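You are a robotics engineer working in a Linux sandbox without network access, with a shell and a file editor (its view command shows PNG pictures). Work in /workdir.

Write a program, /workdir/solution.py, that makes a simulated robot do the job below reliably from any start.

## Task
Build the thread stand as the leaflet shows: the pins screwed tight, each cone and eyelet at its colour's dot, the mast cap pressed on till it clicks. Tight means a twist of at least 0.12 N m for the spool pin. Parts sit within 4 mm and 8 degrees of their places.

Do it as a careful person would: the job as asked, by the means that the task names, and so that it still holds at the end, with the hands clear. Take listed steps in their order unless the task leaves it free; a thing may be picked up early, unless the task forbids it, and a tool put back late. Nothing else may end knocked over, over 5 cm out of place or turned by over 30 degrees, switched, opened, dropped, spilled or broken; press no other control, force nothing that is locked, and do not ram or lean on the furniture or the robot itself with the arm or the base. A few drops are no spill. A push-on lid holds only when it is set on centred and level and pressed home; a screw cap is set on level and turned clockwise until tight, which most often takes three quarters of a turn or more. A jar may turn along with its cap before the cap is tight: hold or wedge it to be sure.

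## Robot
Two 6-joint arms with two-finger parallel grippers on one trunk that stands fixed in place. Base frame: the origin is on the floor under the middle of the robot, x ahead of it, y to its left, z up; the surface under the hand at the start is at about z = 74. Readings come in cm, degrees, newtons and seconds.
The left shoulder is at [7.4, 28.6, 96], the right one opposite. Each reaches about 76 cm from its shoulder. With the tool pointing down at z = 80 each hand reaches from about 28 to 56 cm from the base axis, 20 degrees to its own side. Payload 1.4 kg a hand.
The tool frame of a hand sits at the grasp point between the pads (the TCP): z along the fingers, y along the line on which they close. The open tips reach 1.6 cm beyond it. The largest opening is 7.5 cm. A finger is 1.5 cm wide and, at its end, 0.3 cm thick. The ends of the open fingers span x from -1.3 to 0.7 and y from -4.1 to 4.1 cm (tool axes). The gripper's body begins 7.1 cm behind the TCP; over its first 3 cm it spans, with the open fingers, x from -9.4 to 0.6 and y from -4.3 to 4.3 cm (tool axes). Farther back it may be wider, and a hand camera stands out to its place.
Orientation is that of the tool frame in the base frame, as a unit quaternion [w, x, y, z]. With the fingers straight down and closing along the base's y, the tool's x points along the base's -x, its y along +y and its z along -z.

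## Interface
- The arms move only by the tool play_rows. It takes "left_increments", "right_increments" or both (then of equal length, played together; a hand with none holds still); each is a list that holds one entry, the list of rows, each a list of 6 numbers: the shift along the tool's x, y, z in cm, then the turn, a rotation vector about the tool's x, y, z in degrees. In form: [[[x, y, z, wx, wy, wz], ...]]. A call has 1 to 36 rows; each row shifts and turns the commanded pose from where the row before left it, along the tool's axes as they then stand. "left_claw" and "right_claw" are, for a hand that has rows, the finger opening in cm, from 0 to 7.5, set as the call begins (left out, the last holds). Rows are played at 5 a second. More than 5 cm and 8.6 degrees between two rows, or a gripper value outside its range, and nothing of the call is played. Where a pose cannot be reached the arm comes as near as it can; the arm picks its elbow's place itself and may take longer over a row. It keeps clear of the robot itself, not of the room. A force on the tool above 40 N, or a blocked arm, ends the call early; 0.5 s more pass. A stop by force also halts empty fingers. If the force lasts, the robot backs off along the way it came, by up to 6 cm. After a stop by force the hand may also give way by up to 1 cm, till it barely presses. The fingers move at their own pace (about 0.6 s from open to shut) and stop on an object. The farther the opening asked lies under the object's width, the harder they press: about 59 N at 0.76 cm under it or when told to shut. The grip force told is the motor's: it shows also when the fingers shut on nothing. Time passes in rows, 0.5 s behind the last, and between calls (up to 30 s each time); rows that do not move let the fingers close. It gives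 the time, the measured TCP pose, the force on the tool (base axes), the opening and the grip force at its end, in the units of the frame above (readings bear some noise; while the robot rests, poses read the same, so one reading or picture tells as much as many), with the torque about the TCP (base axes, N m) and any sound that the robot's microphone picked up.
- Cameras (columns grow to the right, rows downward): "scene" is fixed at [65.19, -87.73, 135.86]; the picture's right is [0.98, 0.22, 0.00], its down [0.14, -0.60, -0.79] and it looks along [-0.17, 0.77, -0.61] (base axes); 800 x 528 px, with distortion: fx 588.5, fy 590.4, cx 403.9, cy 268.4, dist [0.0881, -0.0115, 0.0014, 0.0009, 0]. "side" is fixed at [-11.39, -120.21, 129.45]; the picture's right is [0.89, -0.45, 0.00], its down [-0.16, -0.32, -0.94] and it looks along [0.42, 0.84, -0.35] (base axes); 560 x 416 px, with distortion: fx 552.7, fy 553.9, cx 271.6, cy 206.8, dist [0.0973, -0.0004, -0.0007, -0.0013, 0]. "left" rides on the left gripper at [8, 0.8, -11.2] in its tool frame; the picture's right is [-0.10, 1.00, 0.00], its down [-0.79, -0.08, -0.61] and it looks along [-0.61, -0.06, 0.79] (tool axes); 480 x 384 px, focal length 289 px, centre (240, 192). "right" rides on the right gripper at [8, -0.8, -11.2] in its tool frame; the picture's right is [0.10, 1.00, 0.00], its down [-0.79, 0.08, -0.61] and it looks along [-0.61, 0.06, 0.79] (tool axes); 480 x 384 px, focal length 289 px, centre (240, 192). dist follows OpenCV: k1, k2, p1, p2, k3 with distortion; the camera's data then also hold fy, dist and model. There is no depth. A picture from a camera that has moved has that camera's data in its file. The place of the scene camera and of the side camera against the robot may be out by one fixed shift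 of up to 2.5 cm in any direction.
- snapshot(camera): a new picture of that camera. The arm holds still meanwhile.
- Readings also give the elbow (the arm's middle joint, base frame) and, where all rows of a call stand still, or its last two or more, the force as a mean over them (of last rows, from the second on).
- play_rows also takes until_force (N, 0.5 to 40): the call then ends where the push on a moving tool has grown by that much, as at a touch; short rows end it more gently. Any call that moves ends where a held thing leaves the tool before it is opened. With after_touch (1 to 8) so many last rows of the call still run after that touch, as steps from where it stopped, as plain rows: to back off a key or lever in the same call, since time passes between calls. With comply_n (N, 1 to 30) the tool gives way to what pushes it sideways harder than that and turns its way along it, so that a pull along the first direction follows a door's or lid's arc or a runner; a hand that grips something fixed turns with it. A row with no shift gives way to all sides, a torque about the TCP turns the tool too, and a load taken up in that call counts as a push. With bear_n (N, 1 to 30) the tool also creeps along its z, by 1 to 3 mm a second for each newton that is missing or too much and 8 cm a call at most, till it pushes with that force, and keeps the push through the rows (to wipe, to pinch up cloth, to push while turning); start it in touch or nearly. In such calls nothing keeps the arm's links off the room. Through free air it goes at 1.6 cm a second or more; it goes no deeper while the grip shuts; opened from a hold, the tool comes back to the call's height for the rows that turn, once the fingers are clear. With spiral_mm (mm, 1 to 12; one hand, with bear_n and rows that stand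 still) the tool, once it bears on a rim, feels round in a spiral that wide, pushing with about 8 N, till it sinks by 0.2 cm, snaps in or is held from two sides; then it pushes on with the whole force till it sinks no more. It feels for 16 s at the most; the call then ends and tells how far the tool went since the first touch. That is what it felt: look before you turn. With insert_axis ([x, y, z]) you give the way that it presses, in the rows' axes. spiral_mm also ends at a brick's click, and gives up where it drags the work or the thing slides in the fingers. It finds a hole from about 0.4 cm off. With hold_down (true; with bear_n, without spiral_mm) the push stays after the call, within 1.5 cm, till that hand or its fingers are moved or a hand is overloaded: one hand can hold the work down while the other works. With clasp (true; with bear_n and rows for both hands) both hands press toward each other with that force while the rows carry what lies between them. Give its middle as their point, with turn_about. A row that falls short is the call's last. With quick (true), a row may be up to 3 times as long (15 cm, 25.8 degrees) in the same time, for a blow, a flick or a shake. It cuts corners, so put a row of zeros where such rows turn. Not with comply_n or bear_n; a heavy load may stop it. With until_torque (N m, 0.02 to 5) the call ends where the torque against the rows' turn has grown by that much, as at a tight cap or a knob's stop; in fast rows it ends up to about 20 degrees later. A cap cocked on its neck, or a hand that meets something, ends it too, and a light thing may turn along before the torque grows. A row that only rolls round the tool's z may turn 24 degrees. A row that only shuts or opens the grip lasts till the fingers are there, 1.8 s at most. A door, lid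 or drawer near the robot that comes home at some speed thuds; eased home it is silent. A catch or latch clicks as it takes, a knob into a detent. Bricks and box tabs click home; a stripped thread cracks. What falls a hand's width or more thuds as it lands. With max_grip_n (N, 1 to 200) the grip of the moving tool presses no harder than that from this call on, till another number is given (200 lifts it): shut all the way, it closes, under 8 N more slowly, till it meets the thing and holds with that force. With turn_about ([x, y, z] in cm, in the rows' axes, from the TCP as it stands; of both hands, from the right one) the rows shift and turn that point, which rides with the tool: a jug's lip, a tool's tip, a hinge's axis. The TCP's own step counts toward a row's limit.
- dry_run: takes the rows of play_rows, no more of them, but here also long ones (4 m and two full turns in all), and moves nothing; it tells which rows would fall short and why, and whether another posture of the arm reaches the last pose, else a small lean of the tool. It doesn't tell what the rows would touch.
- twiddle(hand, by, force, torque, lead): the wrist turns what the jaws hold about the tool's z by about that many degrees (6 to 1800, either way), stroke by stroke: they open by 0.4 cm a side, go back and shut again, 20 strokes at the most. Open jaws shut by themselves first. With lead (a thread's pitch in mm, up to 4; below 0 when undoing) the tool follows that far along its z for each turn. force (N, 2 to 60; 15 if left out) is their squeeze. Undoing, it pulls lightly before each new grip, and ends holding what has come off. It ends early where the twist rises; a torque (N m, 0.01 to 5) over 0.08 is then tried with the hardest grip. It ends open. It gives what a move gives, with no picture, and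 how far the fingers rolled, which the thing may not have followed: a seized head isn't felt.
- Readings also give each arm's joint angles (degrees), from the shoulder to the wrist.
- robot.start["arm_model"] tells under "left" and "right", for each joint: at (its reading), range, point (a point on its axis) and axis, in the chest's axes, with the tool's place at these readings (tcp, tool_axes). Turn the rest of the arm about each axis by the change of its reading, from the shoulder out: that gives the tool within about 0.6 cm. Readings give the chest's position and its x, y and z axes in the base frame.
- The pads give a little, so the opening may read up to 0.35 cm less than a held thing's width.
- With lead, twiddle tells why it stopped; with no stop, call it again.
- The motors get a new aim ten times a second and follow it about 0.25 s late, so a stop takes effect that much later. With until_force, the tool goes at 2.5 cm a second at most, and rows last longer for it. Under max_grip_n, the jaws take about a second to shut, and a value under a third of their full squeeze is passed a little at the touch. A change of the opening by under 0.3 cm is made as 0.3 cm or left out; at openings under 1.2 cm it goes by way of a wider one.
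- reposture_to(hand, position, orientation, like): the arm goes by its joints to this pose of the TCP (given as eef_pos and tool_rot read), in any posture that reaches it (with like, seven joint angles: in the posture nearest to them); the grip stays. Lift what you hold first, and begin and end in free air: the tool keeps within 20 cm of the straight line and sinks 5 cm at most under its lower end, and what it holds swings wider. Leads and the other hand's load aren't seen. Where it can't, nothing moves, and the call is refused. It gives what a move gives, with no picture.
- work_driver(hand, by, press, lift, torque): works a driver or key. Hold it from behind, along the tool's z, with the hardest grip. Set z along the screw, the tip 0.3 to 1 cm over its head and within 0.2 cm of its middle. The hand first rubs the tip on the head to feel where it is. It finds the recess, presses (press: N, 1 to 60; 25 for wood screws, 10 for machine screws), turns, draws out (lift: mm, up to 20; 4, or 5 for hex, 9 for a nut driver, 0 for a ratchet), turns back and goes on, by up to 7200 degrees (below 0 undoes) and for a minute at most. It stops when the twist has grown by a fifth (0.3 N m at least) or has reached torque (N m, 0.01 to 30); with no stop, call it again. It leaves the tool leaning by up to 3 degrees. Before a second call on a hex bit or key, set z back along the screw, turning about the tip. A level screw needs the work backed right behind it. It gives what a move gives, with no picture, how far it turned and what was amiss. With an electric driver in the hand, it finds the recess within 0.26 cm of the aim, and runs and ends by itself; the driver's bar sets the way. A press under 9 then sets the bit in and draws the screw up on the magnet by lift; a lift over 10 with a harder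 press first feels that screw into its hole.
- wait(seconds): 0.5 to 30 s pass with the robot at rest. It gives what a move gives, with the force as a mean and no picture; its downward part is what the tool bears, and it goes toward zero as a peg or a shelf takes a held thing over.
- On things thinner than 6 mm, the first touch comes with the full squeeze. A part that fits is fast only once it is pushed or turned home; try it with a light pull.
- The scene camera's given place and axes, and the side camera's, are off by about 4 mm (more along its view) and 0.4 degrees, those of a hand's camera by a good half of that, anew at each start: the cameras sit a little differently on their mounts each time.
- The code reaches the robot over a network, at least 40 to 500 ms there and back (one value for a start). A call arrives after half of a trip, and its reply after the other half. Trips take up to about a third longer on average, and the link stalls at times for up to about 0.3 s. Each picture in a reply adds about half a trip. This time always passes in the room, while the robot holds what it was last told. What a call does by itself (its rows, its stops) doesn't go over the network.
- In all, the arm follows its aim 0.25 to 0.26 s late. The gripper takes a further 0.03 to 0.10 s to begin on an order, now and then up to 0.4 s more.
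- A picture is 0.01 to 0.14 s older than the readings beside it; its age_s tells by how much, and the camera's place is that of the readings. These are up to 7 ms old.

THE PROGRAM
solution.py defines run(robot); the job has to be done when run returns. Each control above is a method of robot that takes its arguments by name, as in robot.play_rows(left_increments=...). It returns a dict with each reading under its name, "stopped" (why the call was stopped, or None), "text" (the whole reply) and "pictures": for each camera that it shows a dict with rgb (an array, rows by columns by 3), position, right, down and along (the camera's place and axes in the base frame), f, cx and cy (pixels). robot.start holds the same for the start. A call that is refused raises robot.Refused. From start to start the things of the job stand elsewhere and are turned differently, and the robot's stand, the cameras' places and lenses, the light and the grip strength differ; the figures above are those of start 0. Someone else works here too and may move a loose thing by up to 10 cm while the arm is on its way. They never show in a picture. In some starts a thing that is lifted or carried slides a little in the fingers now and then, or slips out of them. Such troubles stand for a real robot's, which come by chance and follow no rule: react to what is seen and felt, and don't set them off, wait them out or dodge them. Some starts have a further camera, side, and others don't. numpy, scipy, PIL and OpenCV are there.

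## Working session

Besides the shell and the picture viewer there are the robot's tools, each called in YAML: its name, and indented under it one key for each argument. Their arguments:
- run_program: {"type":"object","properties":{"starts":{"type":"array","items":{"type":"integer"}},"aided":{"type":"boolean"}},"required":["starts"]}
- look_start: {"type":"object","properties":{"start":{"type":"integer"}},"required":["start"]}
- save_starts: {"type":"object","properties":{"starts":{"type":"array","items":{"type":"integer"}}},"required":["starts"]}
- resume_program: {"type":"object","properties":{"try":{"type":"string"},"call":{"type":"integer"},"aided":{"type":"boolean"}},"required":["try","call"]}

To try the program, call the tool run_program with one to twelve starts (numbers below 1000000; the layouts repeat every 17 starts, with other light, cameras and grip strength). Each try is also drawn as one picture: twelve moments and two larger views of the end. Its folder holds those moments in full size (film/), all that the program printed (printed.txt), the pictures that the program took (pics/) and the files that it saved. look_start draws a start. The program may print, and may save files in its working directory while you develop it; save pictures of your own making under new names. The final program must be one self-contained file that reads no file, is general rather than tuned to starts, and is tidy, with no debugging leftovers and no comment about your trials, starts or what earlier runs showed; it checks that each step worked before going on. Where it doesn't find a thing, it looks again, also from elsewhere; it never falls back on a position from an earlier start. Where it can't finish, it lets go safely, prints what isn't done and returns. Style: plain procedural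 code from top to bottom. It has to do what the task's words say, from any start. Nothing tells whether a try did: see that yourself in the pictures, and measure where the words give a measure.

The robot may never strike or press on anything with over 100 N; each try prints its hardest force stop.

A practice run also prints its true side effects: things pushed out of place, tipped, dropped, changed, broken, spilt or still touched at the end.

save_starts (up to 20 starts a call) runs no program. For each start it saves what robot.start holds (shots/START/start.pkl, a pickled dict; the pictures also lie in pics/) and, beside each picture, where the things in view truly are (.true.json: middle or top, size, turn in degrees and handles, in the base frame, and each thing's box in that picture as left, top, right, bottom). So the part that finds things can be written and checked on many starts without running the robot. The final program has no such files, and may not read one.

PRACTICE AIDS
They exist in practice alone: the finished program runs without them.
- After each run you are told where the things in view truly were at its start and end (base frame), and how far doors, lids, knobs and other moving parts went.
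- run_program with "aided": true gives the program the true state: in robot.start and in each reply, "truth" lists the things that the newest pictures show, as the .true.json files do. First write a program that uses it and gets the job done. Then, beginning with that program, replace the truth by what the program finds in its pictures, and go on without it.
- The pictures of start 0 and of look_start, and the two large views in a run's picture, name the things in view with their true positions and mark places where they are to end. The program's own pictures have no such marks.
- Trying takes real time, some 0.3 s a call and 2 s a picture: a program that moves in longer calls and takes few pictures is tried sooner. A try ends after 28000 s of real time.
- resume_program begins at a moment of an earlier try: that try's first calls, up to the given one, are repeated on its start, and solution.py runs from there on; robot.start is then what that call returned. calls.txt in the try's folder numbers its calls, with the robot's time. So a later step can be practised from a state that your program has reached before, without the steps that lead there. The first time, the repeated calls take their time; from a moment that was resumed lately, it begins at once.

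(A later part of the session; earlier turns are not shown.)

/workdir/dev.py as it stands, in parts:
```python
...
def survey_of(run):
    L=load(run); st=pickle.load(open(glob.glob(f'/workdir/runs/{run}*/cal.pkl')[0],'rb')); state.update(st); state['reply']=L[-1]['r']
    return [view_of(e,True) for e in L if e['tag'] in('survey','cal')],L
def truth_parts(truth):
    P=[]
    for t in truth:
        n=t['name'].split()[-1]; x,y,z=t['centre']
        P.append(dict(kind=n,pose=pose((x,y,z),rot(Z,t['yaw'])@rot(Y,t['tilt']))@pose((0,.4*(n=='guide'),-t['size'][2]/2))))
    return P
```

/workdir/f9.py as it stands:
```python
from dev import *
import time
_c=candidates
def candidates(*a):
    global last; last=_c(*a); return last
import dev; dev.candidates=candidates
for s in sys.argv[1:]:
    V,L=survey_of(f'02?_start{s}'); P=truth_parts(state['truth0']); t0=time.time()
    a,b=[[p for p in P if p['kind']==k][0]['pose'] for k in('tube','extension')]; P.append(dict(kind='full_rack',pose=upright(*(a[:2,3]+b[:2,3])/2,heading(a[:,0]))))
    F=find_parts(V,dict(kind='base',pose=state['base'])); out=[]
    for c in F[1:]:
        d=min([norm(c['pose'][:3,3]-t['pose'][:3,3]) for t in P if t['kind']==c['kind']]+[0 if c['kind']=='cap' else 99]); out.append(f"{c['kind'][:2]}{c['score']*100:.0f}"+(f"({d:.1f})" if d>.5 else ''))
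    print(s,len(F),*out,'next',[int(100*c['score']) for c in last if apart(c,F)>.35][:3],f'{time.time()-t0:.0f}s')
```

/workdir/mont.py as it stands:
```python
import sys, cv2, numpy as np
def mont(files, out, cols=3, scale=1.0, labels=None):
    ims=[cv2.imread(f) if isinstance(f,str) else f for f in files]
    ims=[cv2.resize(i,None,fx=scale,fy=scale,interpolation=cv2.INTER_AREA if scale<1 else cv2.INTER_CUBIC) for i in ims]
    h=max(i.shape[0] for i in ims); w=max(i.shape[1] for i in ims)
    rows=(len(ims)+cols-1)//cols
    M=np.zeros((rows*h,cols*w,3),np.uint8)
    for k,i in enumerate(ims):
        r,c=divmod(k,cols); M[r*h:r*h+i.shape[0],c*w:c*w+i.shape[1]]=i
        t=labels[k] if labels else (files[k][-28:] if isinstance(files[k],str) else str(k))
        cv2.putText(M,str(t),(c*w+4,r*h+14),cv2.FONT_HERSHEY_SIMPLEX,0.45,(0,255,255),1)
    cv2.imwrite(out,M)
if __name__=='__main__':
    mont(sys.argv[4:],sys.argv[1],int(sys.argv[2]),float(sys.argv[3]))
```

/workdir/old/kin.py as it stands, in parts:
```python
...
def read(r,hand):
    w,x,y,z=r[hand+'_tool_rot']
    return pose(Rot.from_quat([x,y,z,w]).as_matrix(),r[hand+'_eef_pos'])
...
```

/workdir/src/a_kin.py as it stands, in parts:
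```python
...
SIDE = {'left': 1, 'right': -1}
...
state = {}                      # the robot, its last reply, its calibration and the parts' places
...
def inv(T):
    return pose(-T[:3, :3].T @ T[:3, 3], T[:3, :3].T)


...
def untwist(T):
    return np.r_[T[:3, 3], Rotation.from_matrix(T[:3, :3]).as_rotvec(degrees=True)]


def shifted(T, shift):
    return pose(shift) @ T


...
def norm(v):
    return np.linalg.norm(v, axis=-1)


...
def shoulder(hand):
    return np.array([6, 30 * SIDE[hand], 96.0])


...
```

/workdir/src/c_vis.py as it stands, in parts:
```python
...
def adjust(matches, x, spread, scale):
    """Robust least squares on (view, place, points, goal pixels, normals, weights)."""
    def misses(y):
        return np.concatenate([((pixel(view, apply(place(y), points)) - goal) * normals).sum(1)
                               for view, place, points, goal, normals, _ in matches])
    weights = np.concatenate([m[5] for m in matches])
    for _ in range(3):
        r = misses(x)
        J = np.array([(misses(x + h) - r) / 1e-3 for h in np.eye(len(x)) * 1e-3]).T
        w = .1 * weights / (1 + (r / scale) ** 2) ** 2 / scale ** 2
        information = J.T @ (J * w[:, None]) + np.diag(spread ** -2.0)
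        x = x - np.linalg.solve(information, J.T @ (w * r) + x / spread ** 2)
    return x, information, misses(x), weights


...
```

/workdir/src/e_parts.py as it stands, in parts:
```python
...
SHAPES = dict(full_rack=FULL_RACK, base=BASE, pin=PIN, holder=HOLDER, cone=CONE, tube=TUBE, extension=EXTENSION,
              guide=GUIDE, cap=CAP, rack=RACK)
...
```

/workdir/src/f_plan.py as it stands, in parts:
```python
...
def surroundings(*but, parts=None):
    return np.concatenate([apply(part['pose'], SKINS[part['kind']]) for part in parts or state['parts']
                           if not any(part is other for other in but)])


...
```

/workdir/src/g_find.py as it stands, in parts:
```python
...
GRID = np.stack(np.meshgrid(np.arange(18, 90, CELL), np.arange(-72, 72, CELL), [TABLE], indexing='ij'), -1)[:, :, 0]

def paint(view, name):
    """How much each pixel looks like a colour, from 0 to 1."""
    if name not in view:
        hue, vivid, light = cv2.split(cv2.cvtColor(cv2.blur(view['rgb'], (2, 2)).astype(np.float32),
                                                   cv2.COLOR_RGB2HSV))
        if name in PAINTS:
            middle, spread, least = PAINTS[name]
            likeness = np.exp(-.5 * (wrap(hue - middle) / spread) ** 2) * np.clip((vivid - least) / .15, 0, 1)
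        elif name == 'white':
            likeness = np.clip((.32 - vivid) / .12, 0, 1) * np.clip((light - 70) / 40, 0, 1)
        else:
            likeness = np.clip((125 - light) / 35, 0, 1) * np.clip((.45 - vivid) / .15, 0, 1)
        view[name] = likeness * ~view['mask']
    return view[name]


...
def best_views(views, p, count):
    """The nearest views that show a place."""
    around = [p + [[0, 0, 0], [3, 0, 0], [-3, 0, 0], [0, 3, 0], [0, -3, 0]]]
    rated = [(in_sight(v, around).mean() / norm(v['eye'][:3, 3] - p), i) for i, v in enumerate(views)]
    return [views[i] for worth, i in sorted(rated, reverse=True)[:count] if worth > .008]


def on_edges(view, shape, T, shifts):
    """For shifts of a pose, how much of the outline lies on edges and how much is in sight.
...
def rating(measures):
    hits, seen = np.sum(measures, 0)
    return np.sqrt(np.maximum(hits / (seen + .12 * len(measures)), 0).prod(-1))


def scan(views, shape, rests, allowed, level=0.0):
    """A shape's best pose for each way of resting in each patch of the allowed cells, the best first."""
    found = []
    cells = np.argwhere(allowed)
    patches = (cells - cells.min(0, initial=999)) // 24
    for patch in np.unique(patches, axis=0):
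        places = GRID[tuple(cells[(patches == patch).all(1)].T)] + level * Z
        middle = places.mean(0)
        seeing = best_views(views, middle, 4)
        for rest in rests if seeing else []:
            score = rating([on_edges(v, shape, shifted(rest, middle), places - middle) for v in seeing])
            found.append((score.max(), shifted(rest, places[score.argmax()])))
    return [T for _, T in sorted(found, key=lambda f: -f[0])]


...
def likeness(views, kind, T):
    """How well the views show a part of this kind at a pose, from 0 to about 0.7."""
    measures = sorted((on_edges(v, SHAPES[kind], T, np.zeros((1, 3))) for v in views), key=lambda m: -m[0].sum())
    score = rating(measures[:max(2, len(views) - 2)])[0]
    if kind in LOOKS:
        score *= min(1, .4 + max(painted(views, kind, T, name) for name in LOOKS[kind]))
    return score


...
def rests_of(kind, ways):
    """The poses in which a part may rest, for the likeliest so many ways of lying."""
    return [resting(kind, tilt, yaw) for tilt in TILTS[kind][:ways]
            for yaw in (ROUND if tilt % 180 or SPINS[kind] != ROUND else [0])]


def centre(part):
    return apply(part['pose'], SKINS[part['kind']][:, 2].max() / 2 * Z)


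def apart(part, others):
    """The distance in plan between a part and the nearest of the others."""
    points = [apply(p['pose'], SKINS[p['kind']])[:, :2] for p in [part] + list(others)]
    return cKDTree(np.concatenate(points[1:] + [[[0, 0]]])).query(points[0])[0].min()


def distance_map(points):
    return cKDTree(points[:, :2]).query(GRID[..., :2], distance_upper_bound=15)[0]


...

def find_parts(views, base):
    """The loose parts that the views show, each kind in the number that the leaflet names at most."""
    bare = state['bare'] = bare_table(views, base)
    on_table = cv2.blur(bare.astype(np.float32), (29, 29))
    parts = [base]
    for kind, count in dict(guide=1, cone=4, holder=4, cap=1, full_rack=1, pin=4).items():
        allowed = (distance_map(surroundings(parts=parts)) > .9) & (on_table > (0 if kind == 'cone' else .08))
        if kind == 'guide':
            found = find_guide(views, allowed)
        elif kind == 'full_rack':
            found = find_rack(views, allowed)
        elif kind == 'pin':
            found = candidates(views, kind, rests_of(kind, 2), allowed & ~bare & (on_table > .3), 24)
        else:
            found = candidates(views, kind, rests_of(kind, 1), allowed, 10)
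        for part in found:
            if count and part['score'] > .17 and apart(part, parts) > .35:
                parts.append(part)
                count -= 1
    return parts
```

View /workdir/v/b.png

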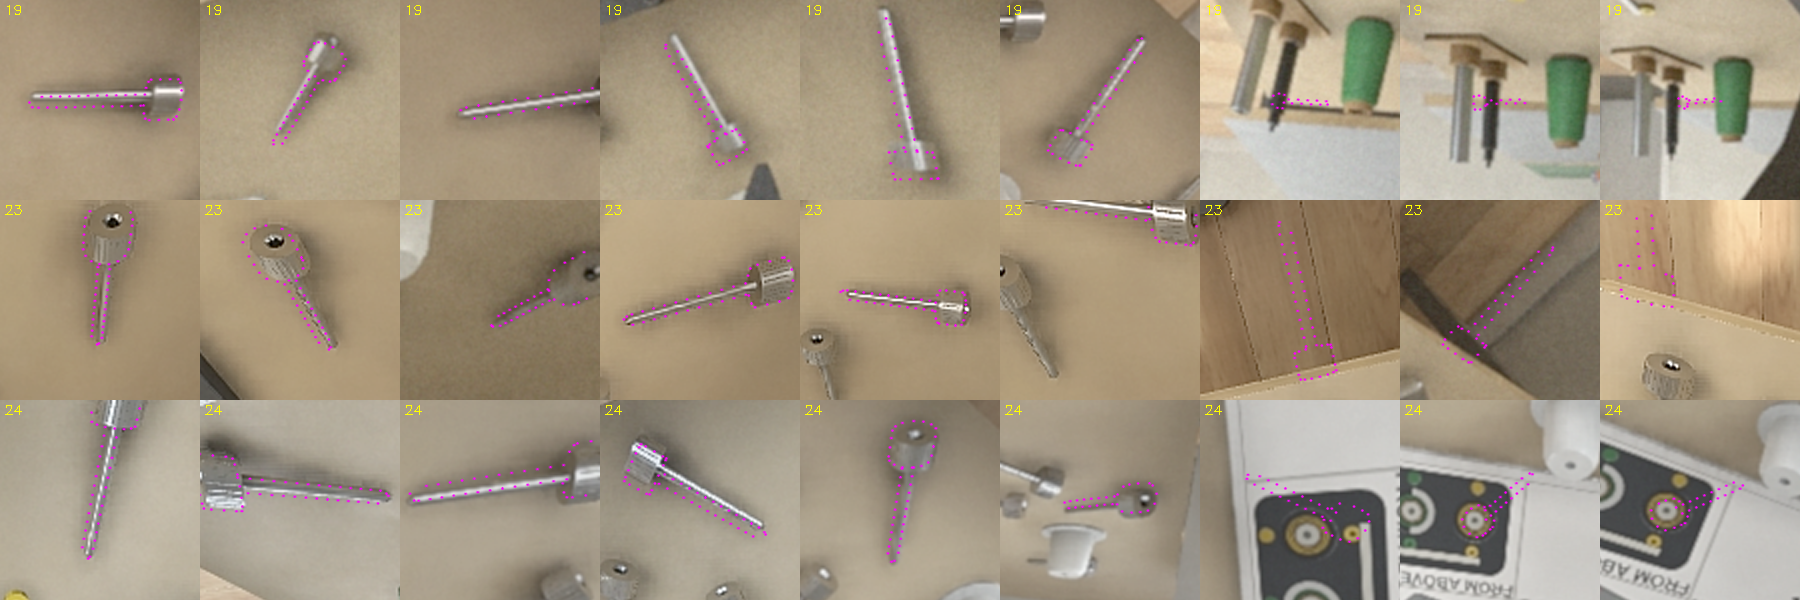

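```bash
cd /workdir && python3 - <<'E'
p='/workdir/src/g_find.py'; s=open(p).read()
s=s.replace('''            found.append((score.max(), shifted(rest, places[score.argmax()])))
''','''            for _ in range(3):
                found.append((score.max(), shifted(rest, places[score.argmax()])))
                score = score * (norm(places - places[score.argmax()]) > 3)
''').replace("A shape's best pose for each way of resting in each patch of the allowed cells, the best first.","The poses on the allowed cells at which a shape's outline lies best on edges, the best first.")
s=s.replace('''    measures = sorted((on_edges(v, SHAPES[kind], T, np.zeros((1, 3))) for v in views), key=lambda m: -m[0].sum())
    score = rating(measures[:max(2, len(views) - 2)])[0]
''','''    shifts = (GRID[:5, :5].reshape(-1, 3) - GRID[2, 2]) * .3
    measures = [np.array(on_edges(v, SHAPES[kind], T, shifts)) for v in views]
    measures = sorted((m[:, m[0].sum(1).argmax()] for m in measures), key=lambda m: -m[0].sum())
    score = rating(measures[:max(2, len(views) - 2)])
''')
s=s.replace('''            found = candidates(views, kind, rests_of(kind, 2), allowed & ~bare & (on_table > .3), 24)
''','''            found = candidates(views, kind, rests_of(kind, 2), allowed & ~bare & (on_table > .3), 40)
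            for part in found:
                part['score'] *= standing_free(part, parts)
            found.sort(key=lambda part: -part['score'])
''')
s=s.replace('''def find_parts(''','''def standing_free(part, others):
    """How surely a small part lies on the table with bare top round it, from 0 to 1."""
    bare, away = state['bare'], distance_map(surroundings(parts=[part]))
    outline = cv2.convexHull(np.argwhere(bare)[:, ::-1].astype(np.int32))
    top = cv2.fillConvexPoly(np.zeros(bare.shape, np.uint8), outline, 1) > 0
    ring = (abs(away - 2.5) < .7) & top & (distance_map(surroundings(parts=others)) > 2)
    return min(1, 1.4 * bare[ring].sum() / (ring.sum() + 10)) * ((top & ~bare)[away < .6].sum() / ((away < .6).sum() + 1)) ** 2


def find_parts(''')
s=s.replace("(on_table > (0 if kind == 'cone' else .08))","(on_table > (0 if kind == 'cone' else .08)) & WITHIN_REACH")
s=s.replace("\n\n\ndef paint(","\nWITHIN_REACH = np.minimum(*(norm(GRID[..., :2] - shoulder(hand)[:2]) for hand in SIDE)) < 77\n\n\ndef paint(",1)
open(p,'w').write(s)
E
export OMP_NUM_THREADS=1; timeout 500 python3 f9.py 17 18 19 20 > /tmp/a.txt 2>&1 & timeout 500 python3 f9.py 21 22 23 24 25 > /tmp/b.txt 2>&1; wait; cat /tmp/a.txt /tmp/b.txt
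```

```text
17 15 gu46 co54 co53 co52(0.5) co47 ho54 ho48 ho47(0.5) ho45(0.5) ca70 fu36 pi33 pi33 pi31 next [11, 8, 8] 16s
18 15 gu56 co57 co47 co47 co23 ho52 ho50 ho45 ho36 ca68 fu40 pi35 pi29 pi24 next [14, 13, 10] 15s
19 14 gu54 co60 co54 co51 co49 ho52(0.5) ho50 ho49 ho47 ca73 fu36 pi25(0.8) pi24(0.6) next [12, 10, 10] 17s
20 16 gu59 co56 co56 co46 co41 ho53 ho48 ho48 ho40(0.6) ca70 fu36 pi36 pi31(0.5) pi30 pi30 next [5, 4, 4] 15s
21 16 gu55 co66 co56 co54 co43 ho51 ho48 ho47 ho40 ca73 fu38 pi39 pi37 pi35 pi31(0.7) next [15, 14, 12] 18s
22 16 gu62 co63 co56 co54 co35 ho52 ho51 ho48 ho46 ca71 fu37 pi41 pi33 pi30 pi27 next [10, 9, 8] 17s
23 16 gu61 co54 co49 co48 co38 ho48 ho48 ho45 ho44 ca72 fu34 pi32 pi32(0.7) pi31 pi25 next [12, 8, 8] 16s
24 15 gu62 co64 co55 co55 co47(0.6) ho52 ho49 ho49 ho49 ca74 fu38 pi36 pi33 pi26 next [16, 11, 8] 17s
25 16 gu58 co58 co54 co48 co44 ho54 ho51 ho50 ho50 ca72 fu37 pi33 pi31 pi30 pi29 next [14, 12, 11] 16s
```

```bash
cd /workdir && cat > f10.py <<'E'
from dev import *
import dev
_c=candidates
def candidates(*a):
    global last; last=_c(*a); return last
dev.candidates=candidates
for s in (17,18,19,24):
    V,L=survey_of(f'021_start{s}'); P=truth_parts(state['truth0']); F=find_parts(V,dict(kind='base',pose=state['base']))
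    for p in [p for p in P if p['kind']=='pin']:
        if min(norm(p['pose'][:3,3]-c['pose'][:3,3]) for c in F)>1:
            W=best_views(V,centre(p),6); c=min(last,key=lambda c:norm(p['pose'][:3,3]-c['pose'][:3,3]))
            print(s,centre(p),len(W),round(likeness(W,'pin',p['pose']),2),round(standing_free(p,[f for f in F if f['kind']!='pin']),2),round(apart(p,F),1),'cand',untwist(inv(p['pose'])@c['pose']),round(c['score'],2))
E
python3 f10.py
```

```text
17 [35.76 22.91 74.72] 6 0.31 0.87 2.9 cand [  -1.57    6.72   12.28 -145.83   -0.    -17.91] 0.31
18 [36.32  9.6  74.72] 6 0.26 0.94 0.4 cand [-0.05  0.28 -0.1   5.59  0.    0.69] 0.21
19 [27.72 20.83 74.72] 4 0.27 0.9 3.0 cand [  -0.83    6.13    6.23 -106.68   -0.    -13.1 ] 0.25
19 [31.42 32.21 74.72] 5 0.23 0.97 4.4 cand [  1.51 -13.38 -12.81 -87.02   0.   -10.69] 0.24
24 [33.2   5.78 74.72] 6 0.29 0.91 4.1 cand [  0.01   5.9   -0.62 -67.19   0.    -8.25] 0.12
```

```bash
cd /workdir && python3 - <<'E'
p='/workdir/src/g_find.py'; s=open(p).read()
s=s.replace('''    return np.sqrt(np.maximum(hits / (seen + .12 * len(measures)), 0).prod(-1))''','''    whole, rims = np.maximum(hits / (seen + .12 * len(measures)), 0).T
    return np.sqrt(whole * (.75 * rims + .25 * whole))''')
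s=s.replace('''    """The distance in plan between a part and the nearest of the others."""''','''    """The distances in plan from a part's points to the nearest of the others."""''').replace("query(points[0])[0].min()","query(points[0])[0]")
s=s.replace("apart(part, parts) > .35","np.mean(apart(part, parts) < .7) < .15")
s=s.replace('''    outline = cv2.convexHull(np.argwhere(bare)[:, ::-1].astype(np.int32))
    top = cv2.fillConvexPoly(np.zeros(bare.shape, np.uint8), outline, 1) > 0
''','''    top = spanned(bare)
''').replace('''def standing_free(''','''def spanned(cells):
    outline = cv2.convexHull(np.argwhere(cells)[:, ::-1].astype(np.int32))
    return cv2.fillConvexPoly(np.zeros(cells.shape, np.uint8), outline, 1) > 0


def standing_free(''').replace("allowed & ~bare & (on_table > .3), 40","allowed & spanned(bare) & ~bare & (on_table > .4), 40")
open(p,'w').write(s)
E
sed -i 's/apart(c,F)>.35/apart(c,F).min()>.35/' f9.py
export OMP_NUM_THREADS=1; timeout 500 python3 f9.py 17 18 19 20 > /tmp/a.txt 2>&1 & timeout 500 python3 f9.py 21 22 23 24 25 > /tmp/b.txt 2>&1; wait; cat /tmp/a.txt /tmp/b.txt
```

```text
17 16 gu46 co55 co54 co53(0.5) co48 ho54 ho48 ho45(0.5) ho45(0.5) ca70 fu36 pi35 pi35 pi31 pi26 next [13, 8, 8] 16s
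18 16 gu56 co58 co49 co48 co24 ho52 ho50 ho45 ho36 ca68 fu41 pi38 pi34 pi25 pi22 next [20, 14, 14] 14s
19 16 gu54 co61 co55 co52 co50 ho52(0.5) ho50 ho49 ho46 ca73 fu38 pi27 pi27(0.8) pi25 pi25(0.6) next [12, 10, 10] 17s
20 16 gu59 co58 co57 co48 co42 ho53 ho48 ho48 ho40(0.6) ca70 fu37 pi38 pi32 pi32 pi27 next [8, 4, 2] 15s
21 16 gu55 co67 co57 co54 co44 ho51 ho48 ho47 ho40 ca72 fu38 pi39 pi37 pi35 pi31(0.7) next [16, 16, 14] 17s
22 16 gu62 co63 co56 co55 co35 ho52 ho51 ho48 ho46 ca71 fu38 pi40 pi32 pi30 pi28 next [17, 8, 6] 17s
23 16 gu61 co55 co50 co49 co39 ho48 ho48 ho45 ho44 ca72 fu35 pi35(0.7) pi33 pi33 pi26 next [8, 7, 7] 16s
24 16 gu61 co64 co56 co55 co48(0.6) ho51 ho49 ho49 ho49 ca74 fu39 pi37 pi35 pi27 pi19(35.8) next [13, 9, 9] 17s
25 16 gu58 co58 co55 co49 co45 ho54 ho51 ho50 ho50 ca72 fu38 pi36 pi32 pi32 pi28 next [14, 11, 10] 15s
```

```bash
cd /workdir && ls -la src && cat mk.sh && cat src/a_kin.py src/b_move.py
```

```text
total 120
drwxr-xr-x  2 agent agent  4096 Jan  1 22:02 .
drwxr-xr-x 10 agent agent  4096 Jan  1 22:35 ..
-rw-r--r--  1 agent agent  5357 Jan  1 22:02 a_kin.py
-rw-r--r--  1 agent agent  2224 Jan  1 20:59 b_move.py
-rw-r--r--  1 agent agent 10760 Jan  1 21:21 c_vis.py
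-rw-r--r--  1 agent agent  5315 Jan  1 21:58 d_cal.py
-rw-r--r--  1 agent agent  4228 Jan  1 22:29 e_parts.py
-rw-r--r--  1 agent agent  5975 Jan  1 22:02 f_plan.py
-rw-r--r--  1 agent agent 11719 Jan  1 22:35 g_find.py
-rw-r--r--  1 agent agent  1005 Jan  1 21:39 t10.py
-rw-r--r--  1 agent agent  1022 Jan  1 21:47 t11.py
-rw-r--r--  1 agent agent   994 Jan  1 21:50 t12.py
-rw-r--r--  1 agent agent   767 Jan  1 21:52 t13.py
-rw-r--r--  1 agent agent   793 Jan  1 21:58 t14.py
-rw-r--r--  1 agent agent   369 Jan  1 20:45 t4.py
-rw-r--r--  1 agent agent  1358 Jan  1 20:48 t5.py
-rw-r--r--  1 agent agent  1791 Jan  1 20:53 t6.py
-rw-r--r--  1 agent agent  1237 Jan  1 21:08 t7.py
-rw-r--r--  1 agent agent  2322 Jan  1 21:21 t8.py
-rw-r--r--  1 agent agent  1876 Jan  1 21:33 t9.py
-rw-r--r--  1 agent agent  1798 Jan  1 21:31 tlib.py
-rw-r--r--  1 agent agent  3011 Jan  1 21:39 x_dev.py
#!/bin/bash
cat /workdir/src/[a-w]_*.py /workdir/src/x_dev.py "$@" > /workdir/solution.py; python3 -m py_compile /workdir/solution.py
import cv2
import numpy as np
from scipy.optimize import least_squares
from scipy.spatial import ConvexHull, cKDTree
from scipy.spatial.transform import Rotation

# Lengths are in cm, angles in degrees, poses are 4 x 4 matrices in the base frame.
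X, Y, Z = np.eye(3)
SIDE = {'left': 1, 'right': -1}
TABLE = 74.0
CLEAR = 91.5                    # height of the TCP at which it passes over all loose parts
state = {}                      # the robot, its last reply, its calibration and the parts' places


# ---------------------------------------------------------------- poses

def rot(axis, degrees):
    return cv2.Rodrigues(np.radians(degrees) * np.asarray(axis, float))[0]


def pose(p=(0, 0, 0), R=None):
    T = np.eye(4)
    T[:3, 3] = p
    if R is not None:
        T[:3, :3] = R
    return T


def inv(T):
    return pose(-T[:3, :3].T @ T[:3, 3], T[:3, :3].T)


def apply(T, points):
    return np.asarray(points, float) @ T[:3, :3].T + T[:3, 3]


def twist(x):
    return pose(x[:3], rot(x[3:6], 1))


def untwist(T):
    return np.r_[T[:3, 3], Rotation.from_matrix(T[:3, :3]).as_rotvec(degrees=True)]


def shifted(T, shift):
    return pose(shift) @ T


def upright(x, y, yaw=0.0, z=TABLE):
    return pose((x, y, z), rot(Z, yaw))


def heading(v):
    return np.degrees(np.arctan2(v[1], v[0]))


def wrap(degrees):
    return (degrees + 180) % 360 - 180


def norm(v):
    return np.linalg.norm(v, axis=-1)


def tool(p, toward, tilt=0.0):
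    """Fingers down, leaning by tilt toward the heading that the hand camera faces."""
    return pose(p, rot(Z, toward) @ rot(Y, 180 - tilt))


# ---------------------------------------------------------------- the arms

WRIST_TO_TCP = np.array([4.4, 0, 16.64])
# The readings' errors: six joint offsets, shift and lean of the arm's foot, sag and play of
# the wrist, and the camera's shift and turn on its mount.
ERROR_MEAN = np.r_[0, .5, 0, 0, 0, 0, 0, 0, -.1, 0, -1.3, .2, .15, .18, np.zeros(6)]
ERROR_SPREAD = np.r_[.6, .5, .5, 3, 2, 2, .25, .25, .2, .3, .5, .2, .15, .05, [.17] * 3, [.2] * 3]


def shoulder(hand):
    return np.array([6, 30 * SIDE[hand], 96.0])


def arm_points(hand, q):
    """The tool's pose, and the places of elbow, wrist pitch joint and wrist."""
    R = rot(Z, q[0])
    elbow = shoulder(hand) + 2 * R[:, 0] + 26.4 * (R @ rot(Y, q[1]))[:, 2]
    bend = elbow + R @ rot(Y, q[1] + q[2]) @ [-6, 0, 24.5]
    R = R @ rot(Y, q[1] + q[2] + q[3])
    wrist = bend + 7.39 * R[:, 2]
    R = R @ rot(X, q[4]) @ rot(Z, q[5])
    return pose(wrist + R @ WRIST_TO_TCP, R), elbow, bend, wrist


def forward(hand, q):
    return arm_points(hand, q)[0]


def inverse(hand, T):
    """Joint angles for a pose, NaN where the arm is too short."""
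    w = T[:3, 3] - T[:3, :3] @ WRIST_TO_TCP - shoulder(hand)
    R = rot(Z, -heading(w)) @ T[:3, :3]
    pitch = np.arctan2(-R[0, 2], -R[2, 2]) + np.pi
    r, h = np.hypot(w[0], w[1]) - 2 - 7.39 * np.sin(pitch), w[2] - 7.39 * np.cos(pitch)
    upper, fore = 26.4, np.hypot(6, 24.5)
    c = (r * r + h * h - upper ** 2 - fore ** 2) / (2 * upper * fore)
    if abs(c) > 1:
        return np.full(6, np.nan)
    q1 = np.arctan2(r, h) - np.arctan2(fore * np.sqrt(1 - c * c), upper + fore * c)
    q2 = np.arccos(c) + np.arctan2(6, 24.5)
    return np.degrees([np.arctan2(w[1], w[0]), q1, q2, pitch - q1 - q2,
                       -np.arcsin(np.clip(R[1, 2], -1, 1)), np.arctan2(R[1, 0], R[1, 1])])


def margin(q):
    """Degrees left to the nearest joint stop."""
    room = np.minimum(q - [-120, -60, 20, -88, -88, -118], [120, 118, 172, 88, 88, 118] - q)
    return -99.0 if np.isnan(room).any() else room.min()


def joint_errors(q, e):
    pitch, lean = np.radians([q[1] + q[2] + q[3], q[4]])
    on_pitch = np.sin(pitch) * (1.0 + 0.52 * np.cos(lean))
    on_lean = np.sin(lean) * np.cos(pitch) * 0.52
    return e[:6] + [0, 0, 0, e[11] * on_pitch + e[12] * np.tanh(on_pitch / .1),
                    e[13] * np.tanh(on_lean / .1), 0]


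def arm_foot(hand, e):
    """The foot's error. The readings are right about the TCP in the middle of the arm's range."""
    q = np.array([0, 25, 95, 60, 0, 0.0])
    lean = pose(shoulder(hand)) @ twist(np.r_[0, 0, 0, e[9:11], 0]) @ pose(-shoulder(hand))
    return shifted(lean, e[6:9] + (forward(hand, q) - lean @ forward(hand, q + e[:6]))[:3, 3])


def true_tool(hand, q, e=None):
    e = state['error'][hand] if e is None else e
    return arm_foot(hand, e) @ forward(hand, q + joint_errors(q, e))


def true_camera(hand, q, e=None):
    e = state['error'][hand] if e is None else e
    return true_tool(hand, q, e) @ state['mount'][hand] @ twist(e[14:])


def joints_for(hand, T):
    """The joint readings at which the tool truly stands at T."""
    q = inverse(hand, inv(state['foot'][hand]) @ T)
    e = state['error'][hand]
    return q - joint_errors(q - e[:6], e)


def set_error(hand, e):
    state['error'][hand] = e
    state['foot'][hand] = arm_foot(hand, e)


def read_pose(hand):
    w, x, y, z = state['reply'][hand + '_tool_rot']
    return pose(state['reply'][hand + '_eef_pos'], Rotation.from_quat([x, y, z, w]).as_matrix())


def joints(hand):
    return inverse(hand, read_pose(hand))


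def here(hand):
    return true_tool(hand, joints(hand))


def width(hand):
    return state['reply'][hand + '_width']


def bearing(hand, p):
    return heading(p[:2] - shoulder(hand)[:2])


# ---------------------------------------------------------------- moving

def command(name, **arguments):
    state['reply'] = getattr(state['robot'], name)(**arguments)
    return state['reply']


def play(hand, path, claw=None, **options):
    """Leads the arm through joint readings, one a row, from where it was last told to be."""
    if claw is not None:
        options[hand + '_claw'] = float(np.clip(claw, 0, 7.5))
    poses = [state['told'][hand]] + [forward(hand, q) for q in path]
    rows = [untwist(inv(A) @ B).tolist() for A, B in zip(poses, poses[1:])]
    state['told'][hand] = poses[-1]
    for i in range(0, len(rows), 36):
        reply = command('play_rows', **{hand + '_increments': [rows[i:i + 36]]}, **options)
        if reply['stopped']:
            state['told'][hand] = read_pose(hand)
            break
    return reply


def told(hand):
    return true_tool(hand, inverse(hand, state['told'][hand]))


def line(hand, A, B, step=3.0):
    d = untwist(inv(A) @ B)
    n = int(max(1, np.ceil(norm(d[:3]) / step), np.ceil(norm(d[3:]) / 6)))
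    return [joints_for(hand, A @ twist(d * k / n)) for k in range(1, n + 1)]


def swing(hand, qa, qb, step=4.0):
    """A path that is straight in the joints."""
    for n in range(1, 200):
        path = [qa + (qb - qa) * k / n for k in range(n + 1)]
        poses = [forward(hand, q) for q in path]
        rows = np.array([untwist(inv(A) @ B) for A, B in zip(poses, poses[1:])])
        if norm(rows[:, :3]).max() < step and norm(rows[:, 3:]).max() < 8:
            break
    return path[1:]


def straight(hand, T, step=3.0, **options):
    return play(hand, line(hand, told(hand), T, step), **options)


def go(hand, T, **options):
    state['told'][hand] = read_pose(hand)
    return play(hand, swing(hand, joints(hand), joints_for(hand, T)), **options)


def settle(hand, T, within=0.05):
    for _ in range(3):
        off = untwist(inv(here(hand)) @ T)
        if norm(off[:3]) < within and norm(off[3:]) < 0.5:
            break
        state['told'][hand] = read_pose(hand)
        straight(hand, T)


def grip(hand, opening, **options):
    play(hand, [inverse(hand, state['told'][hand])] * 2, claw=opening, **options)
    return width(hand)
```

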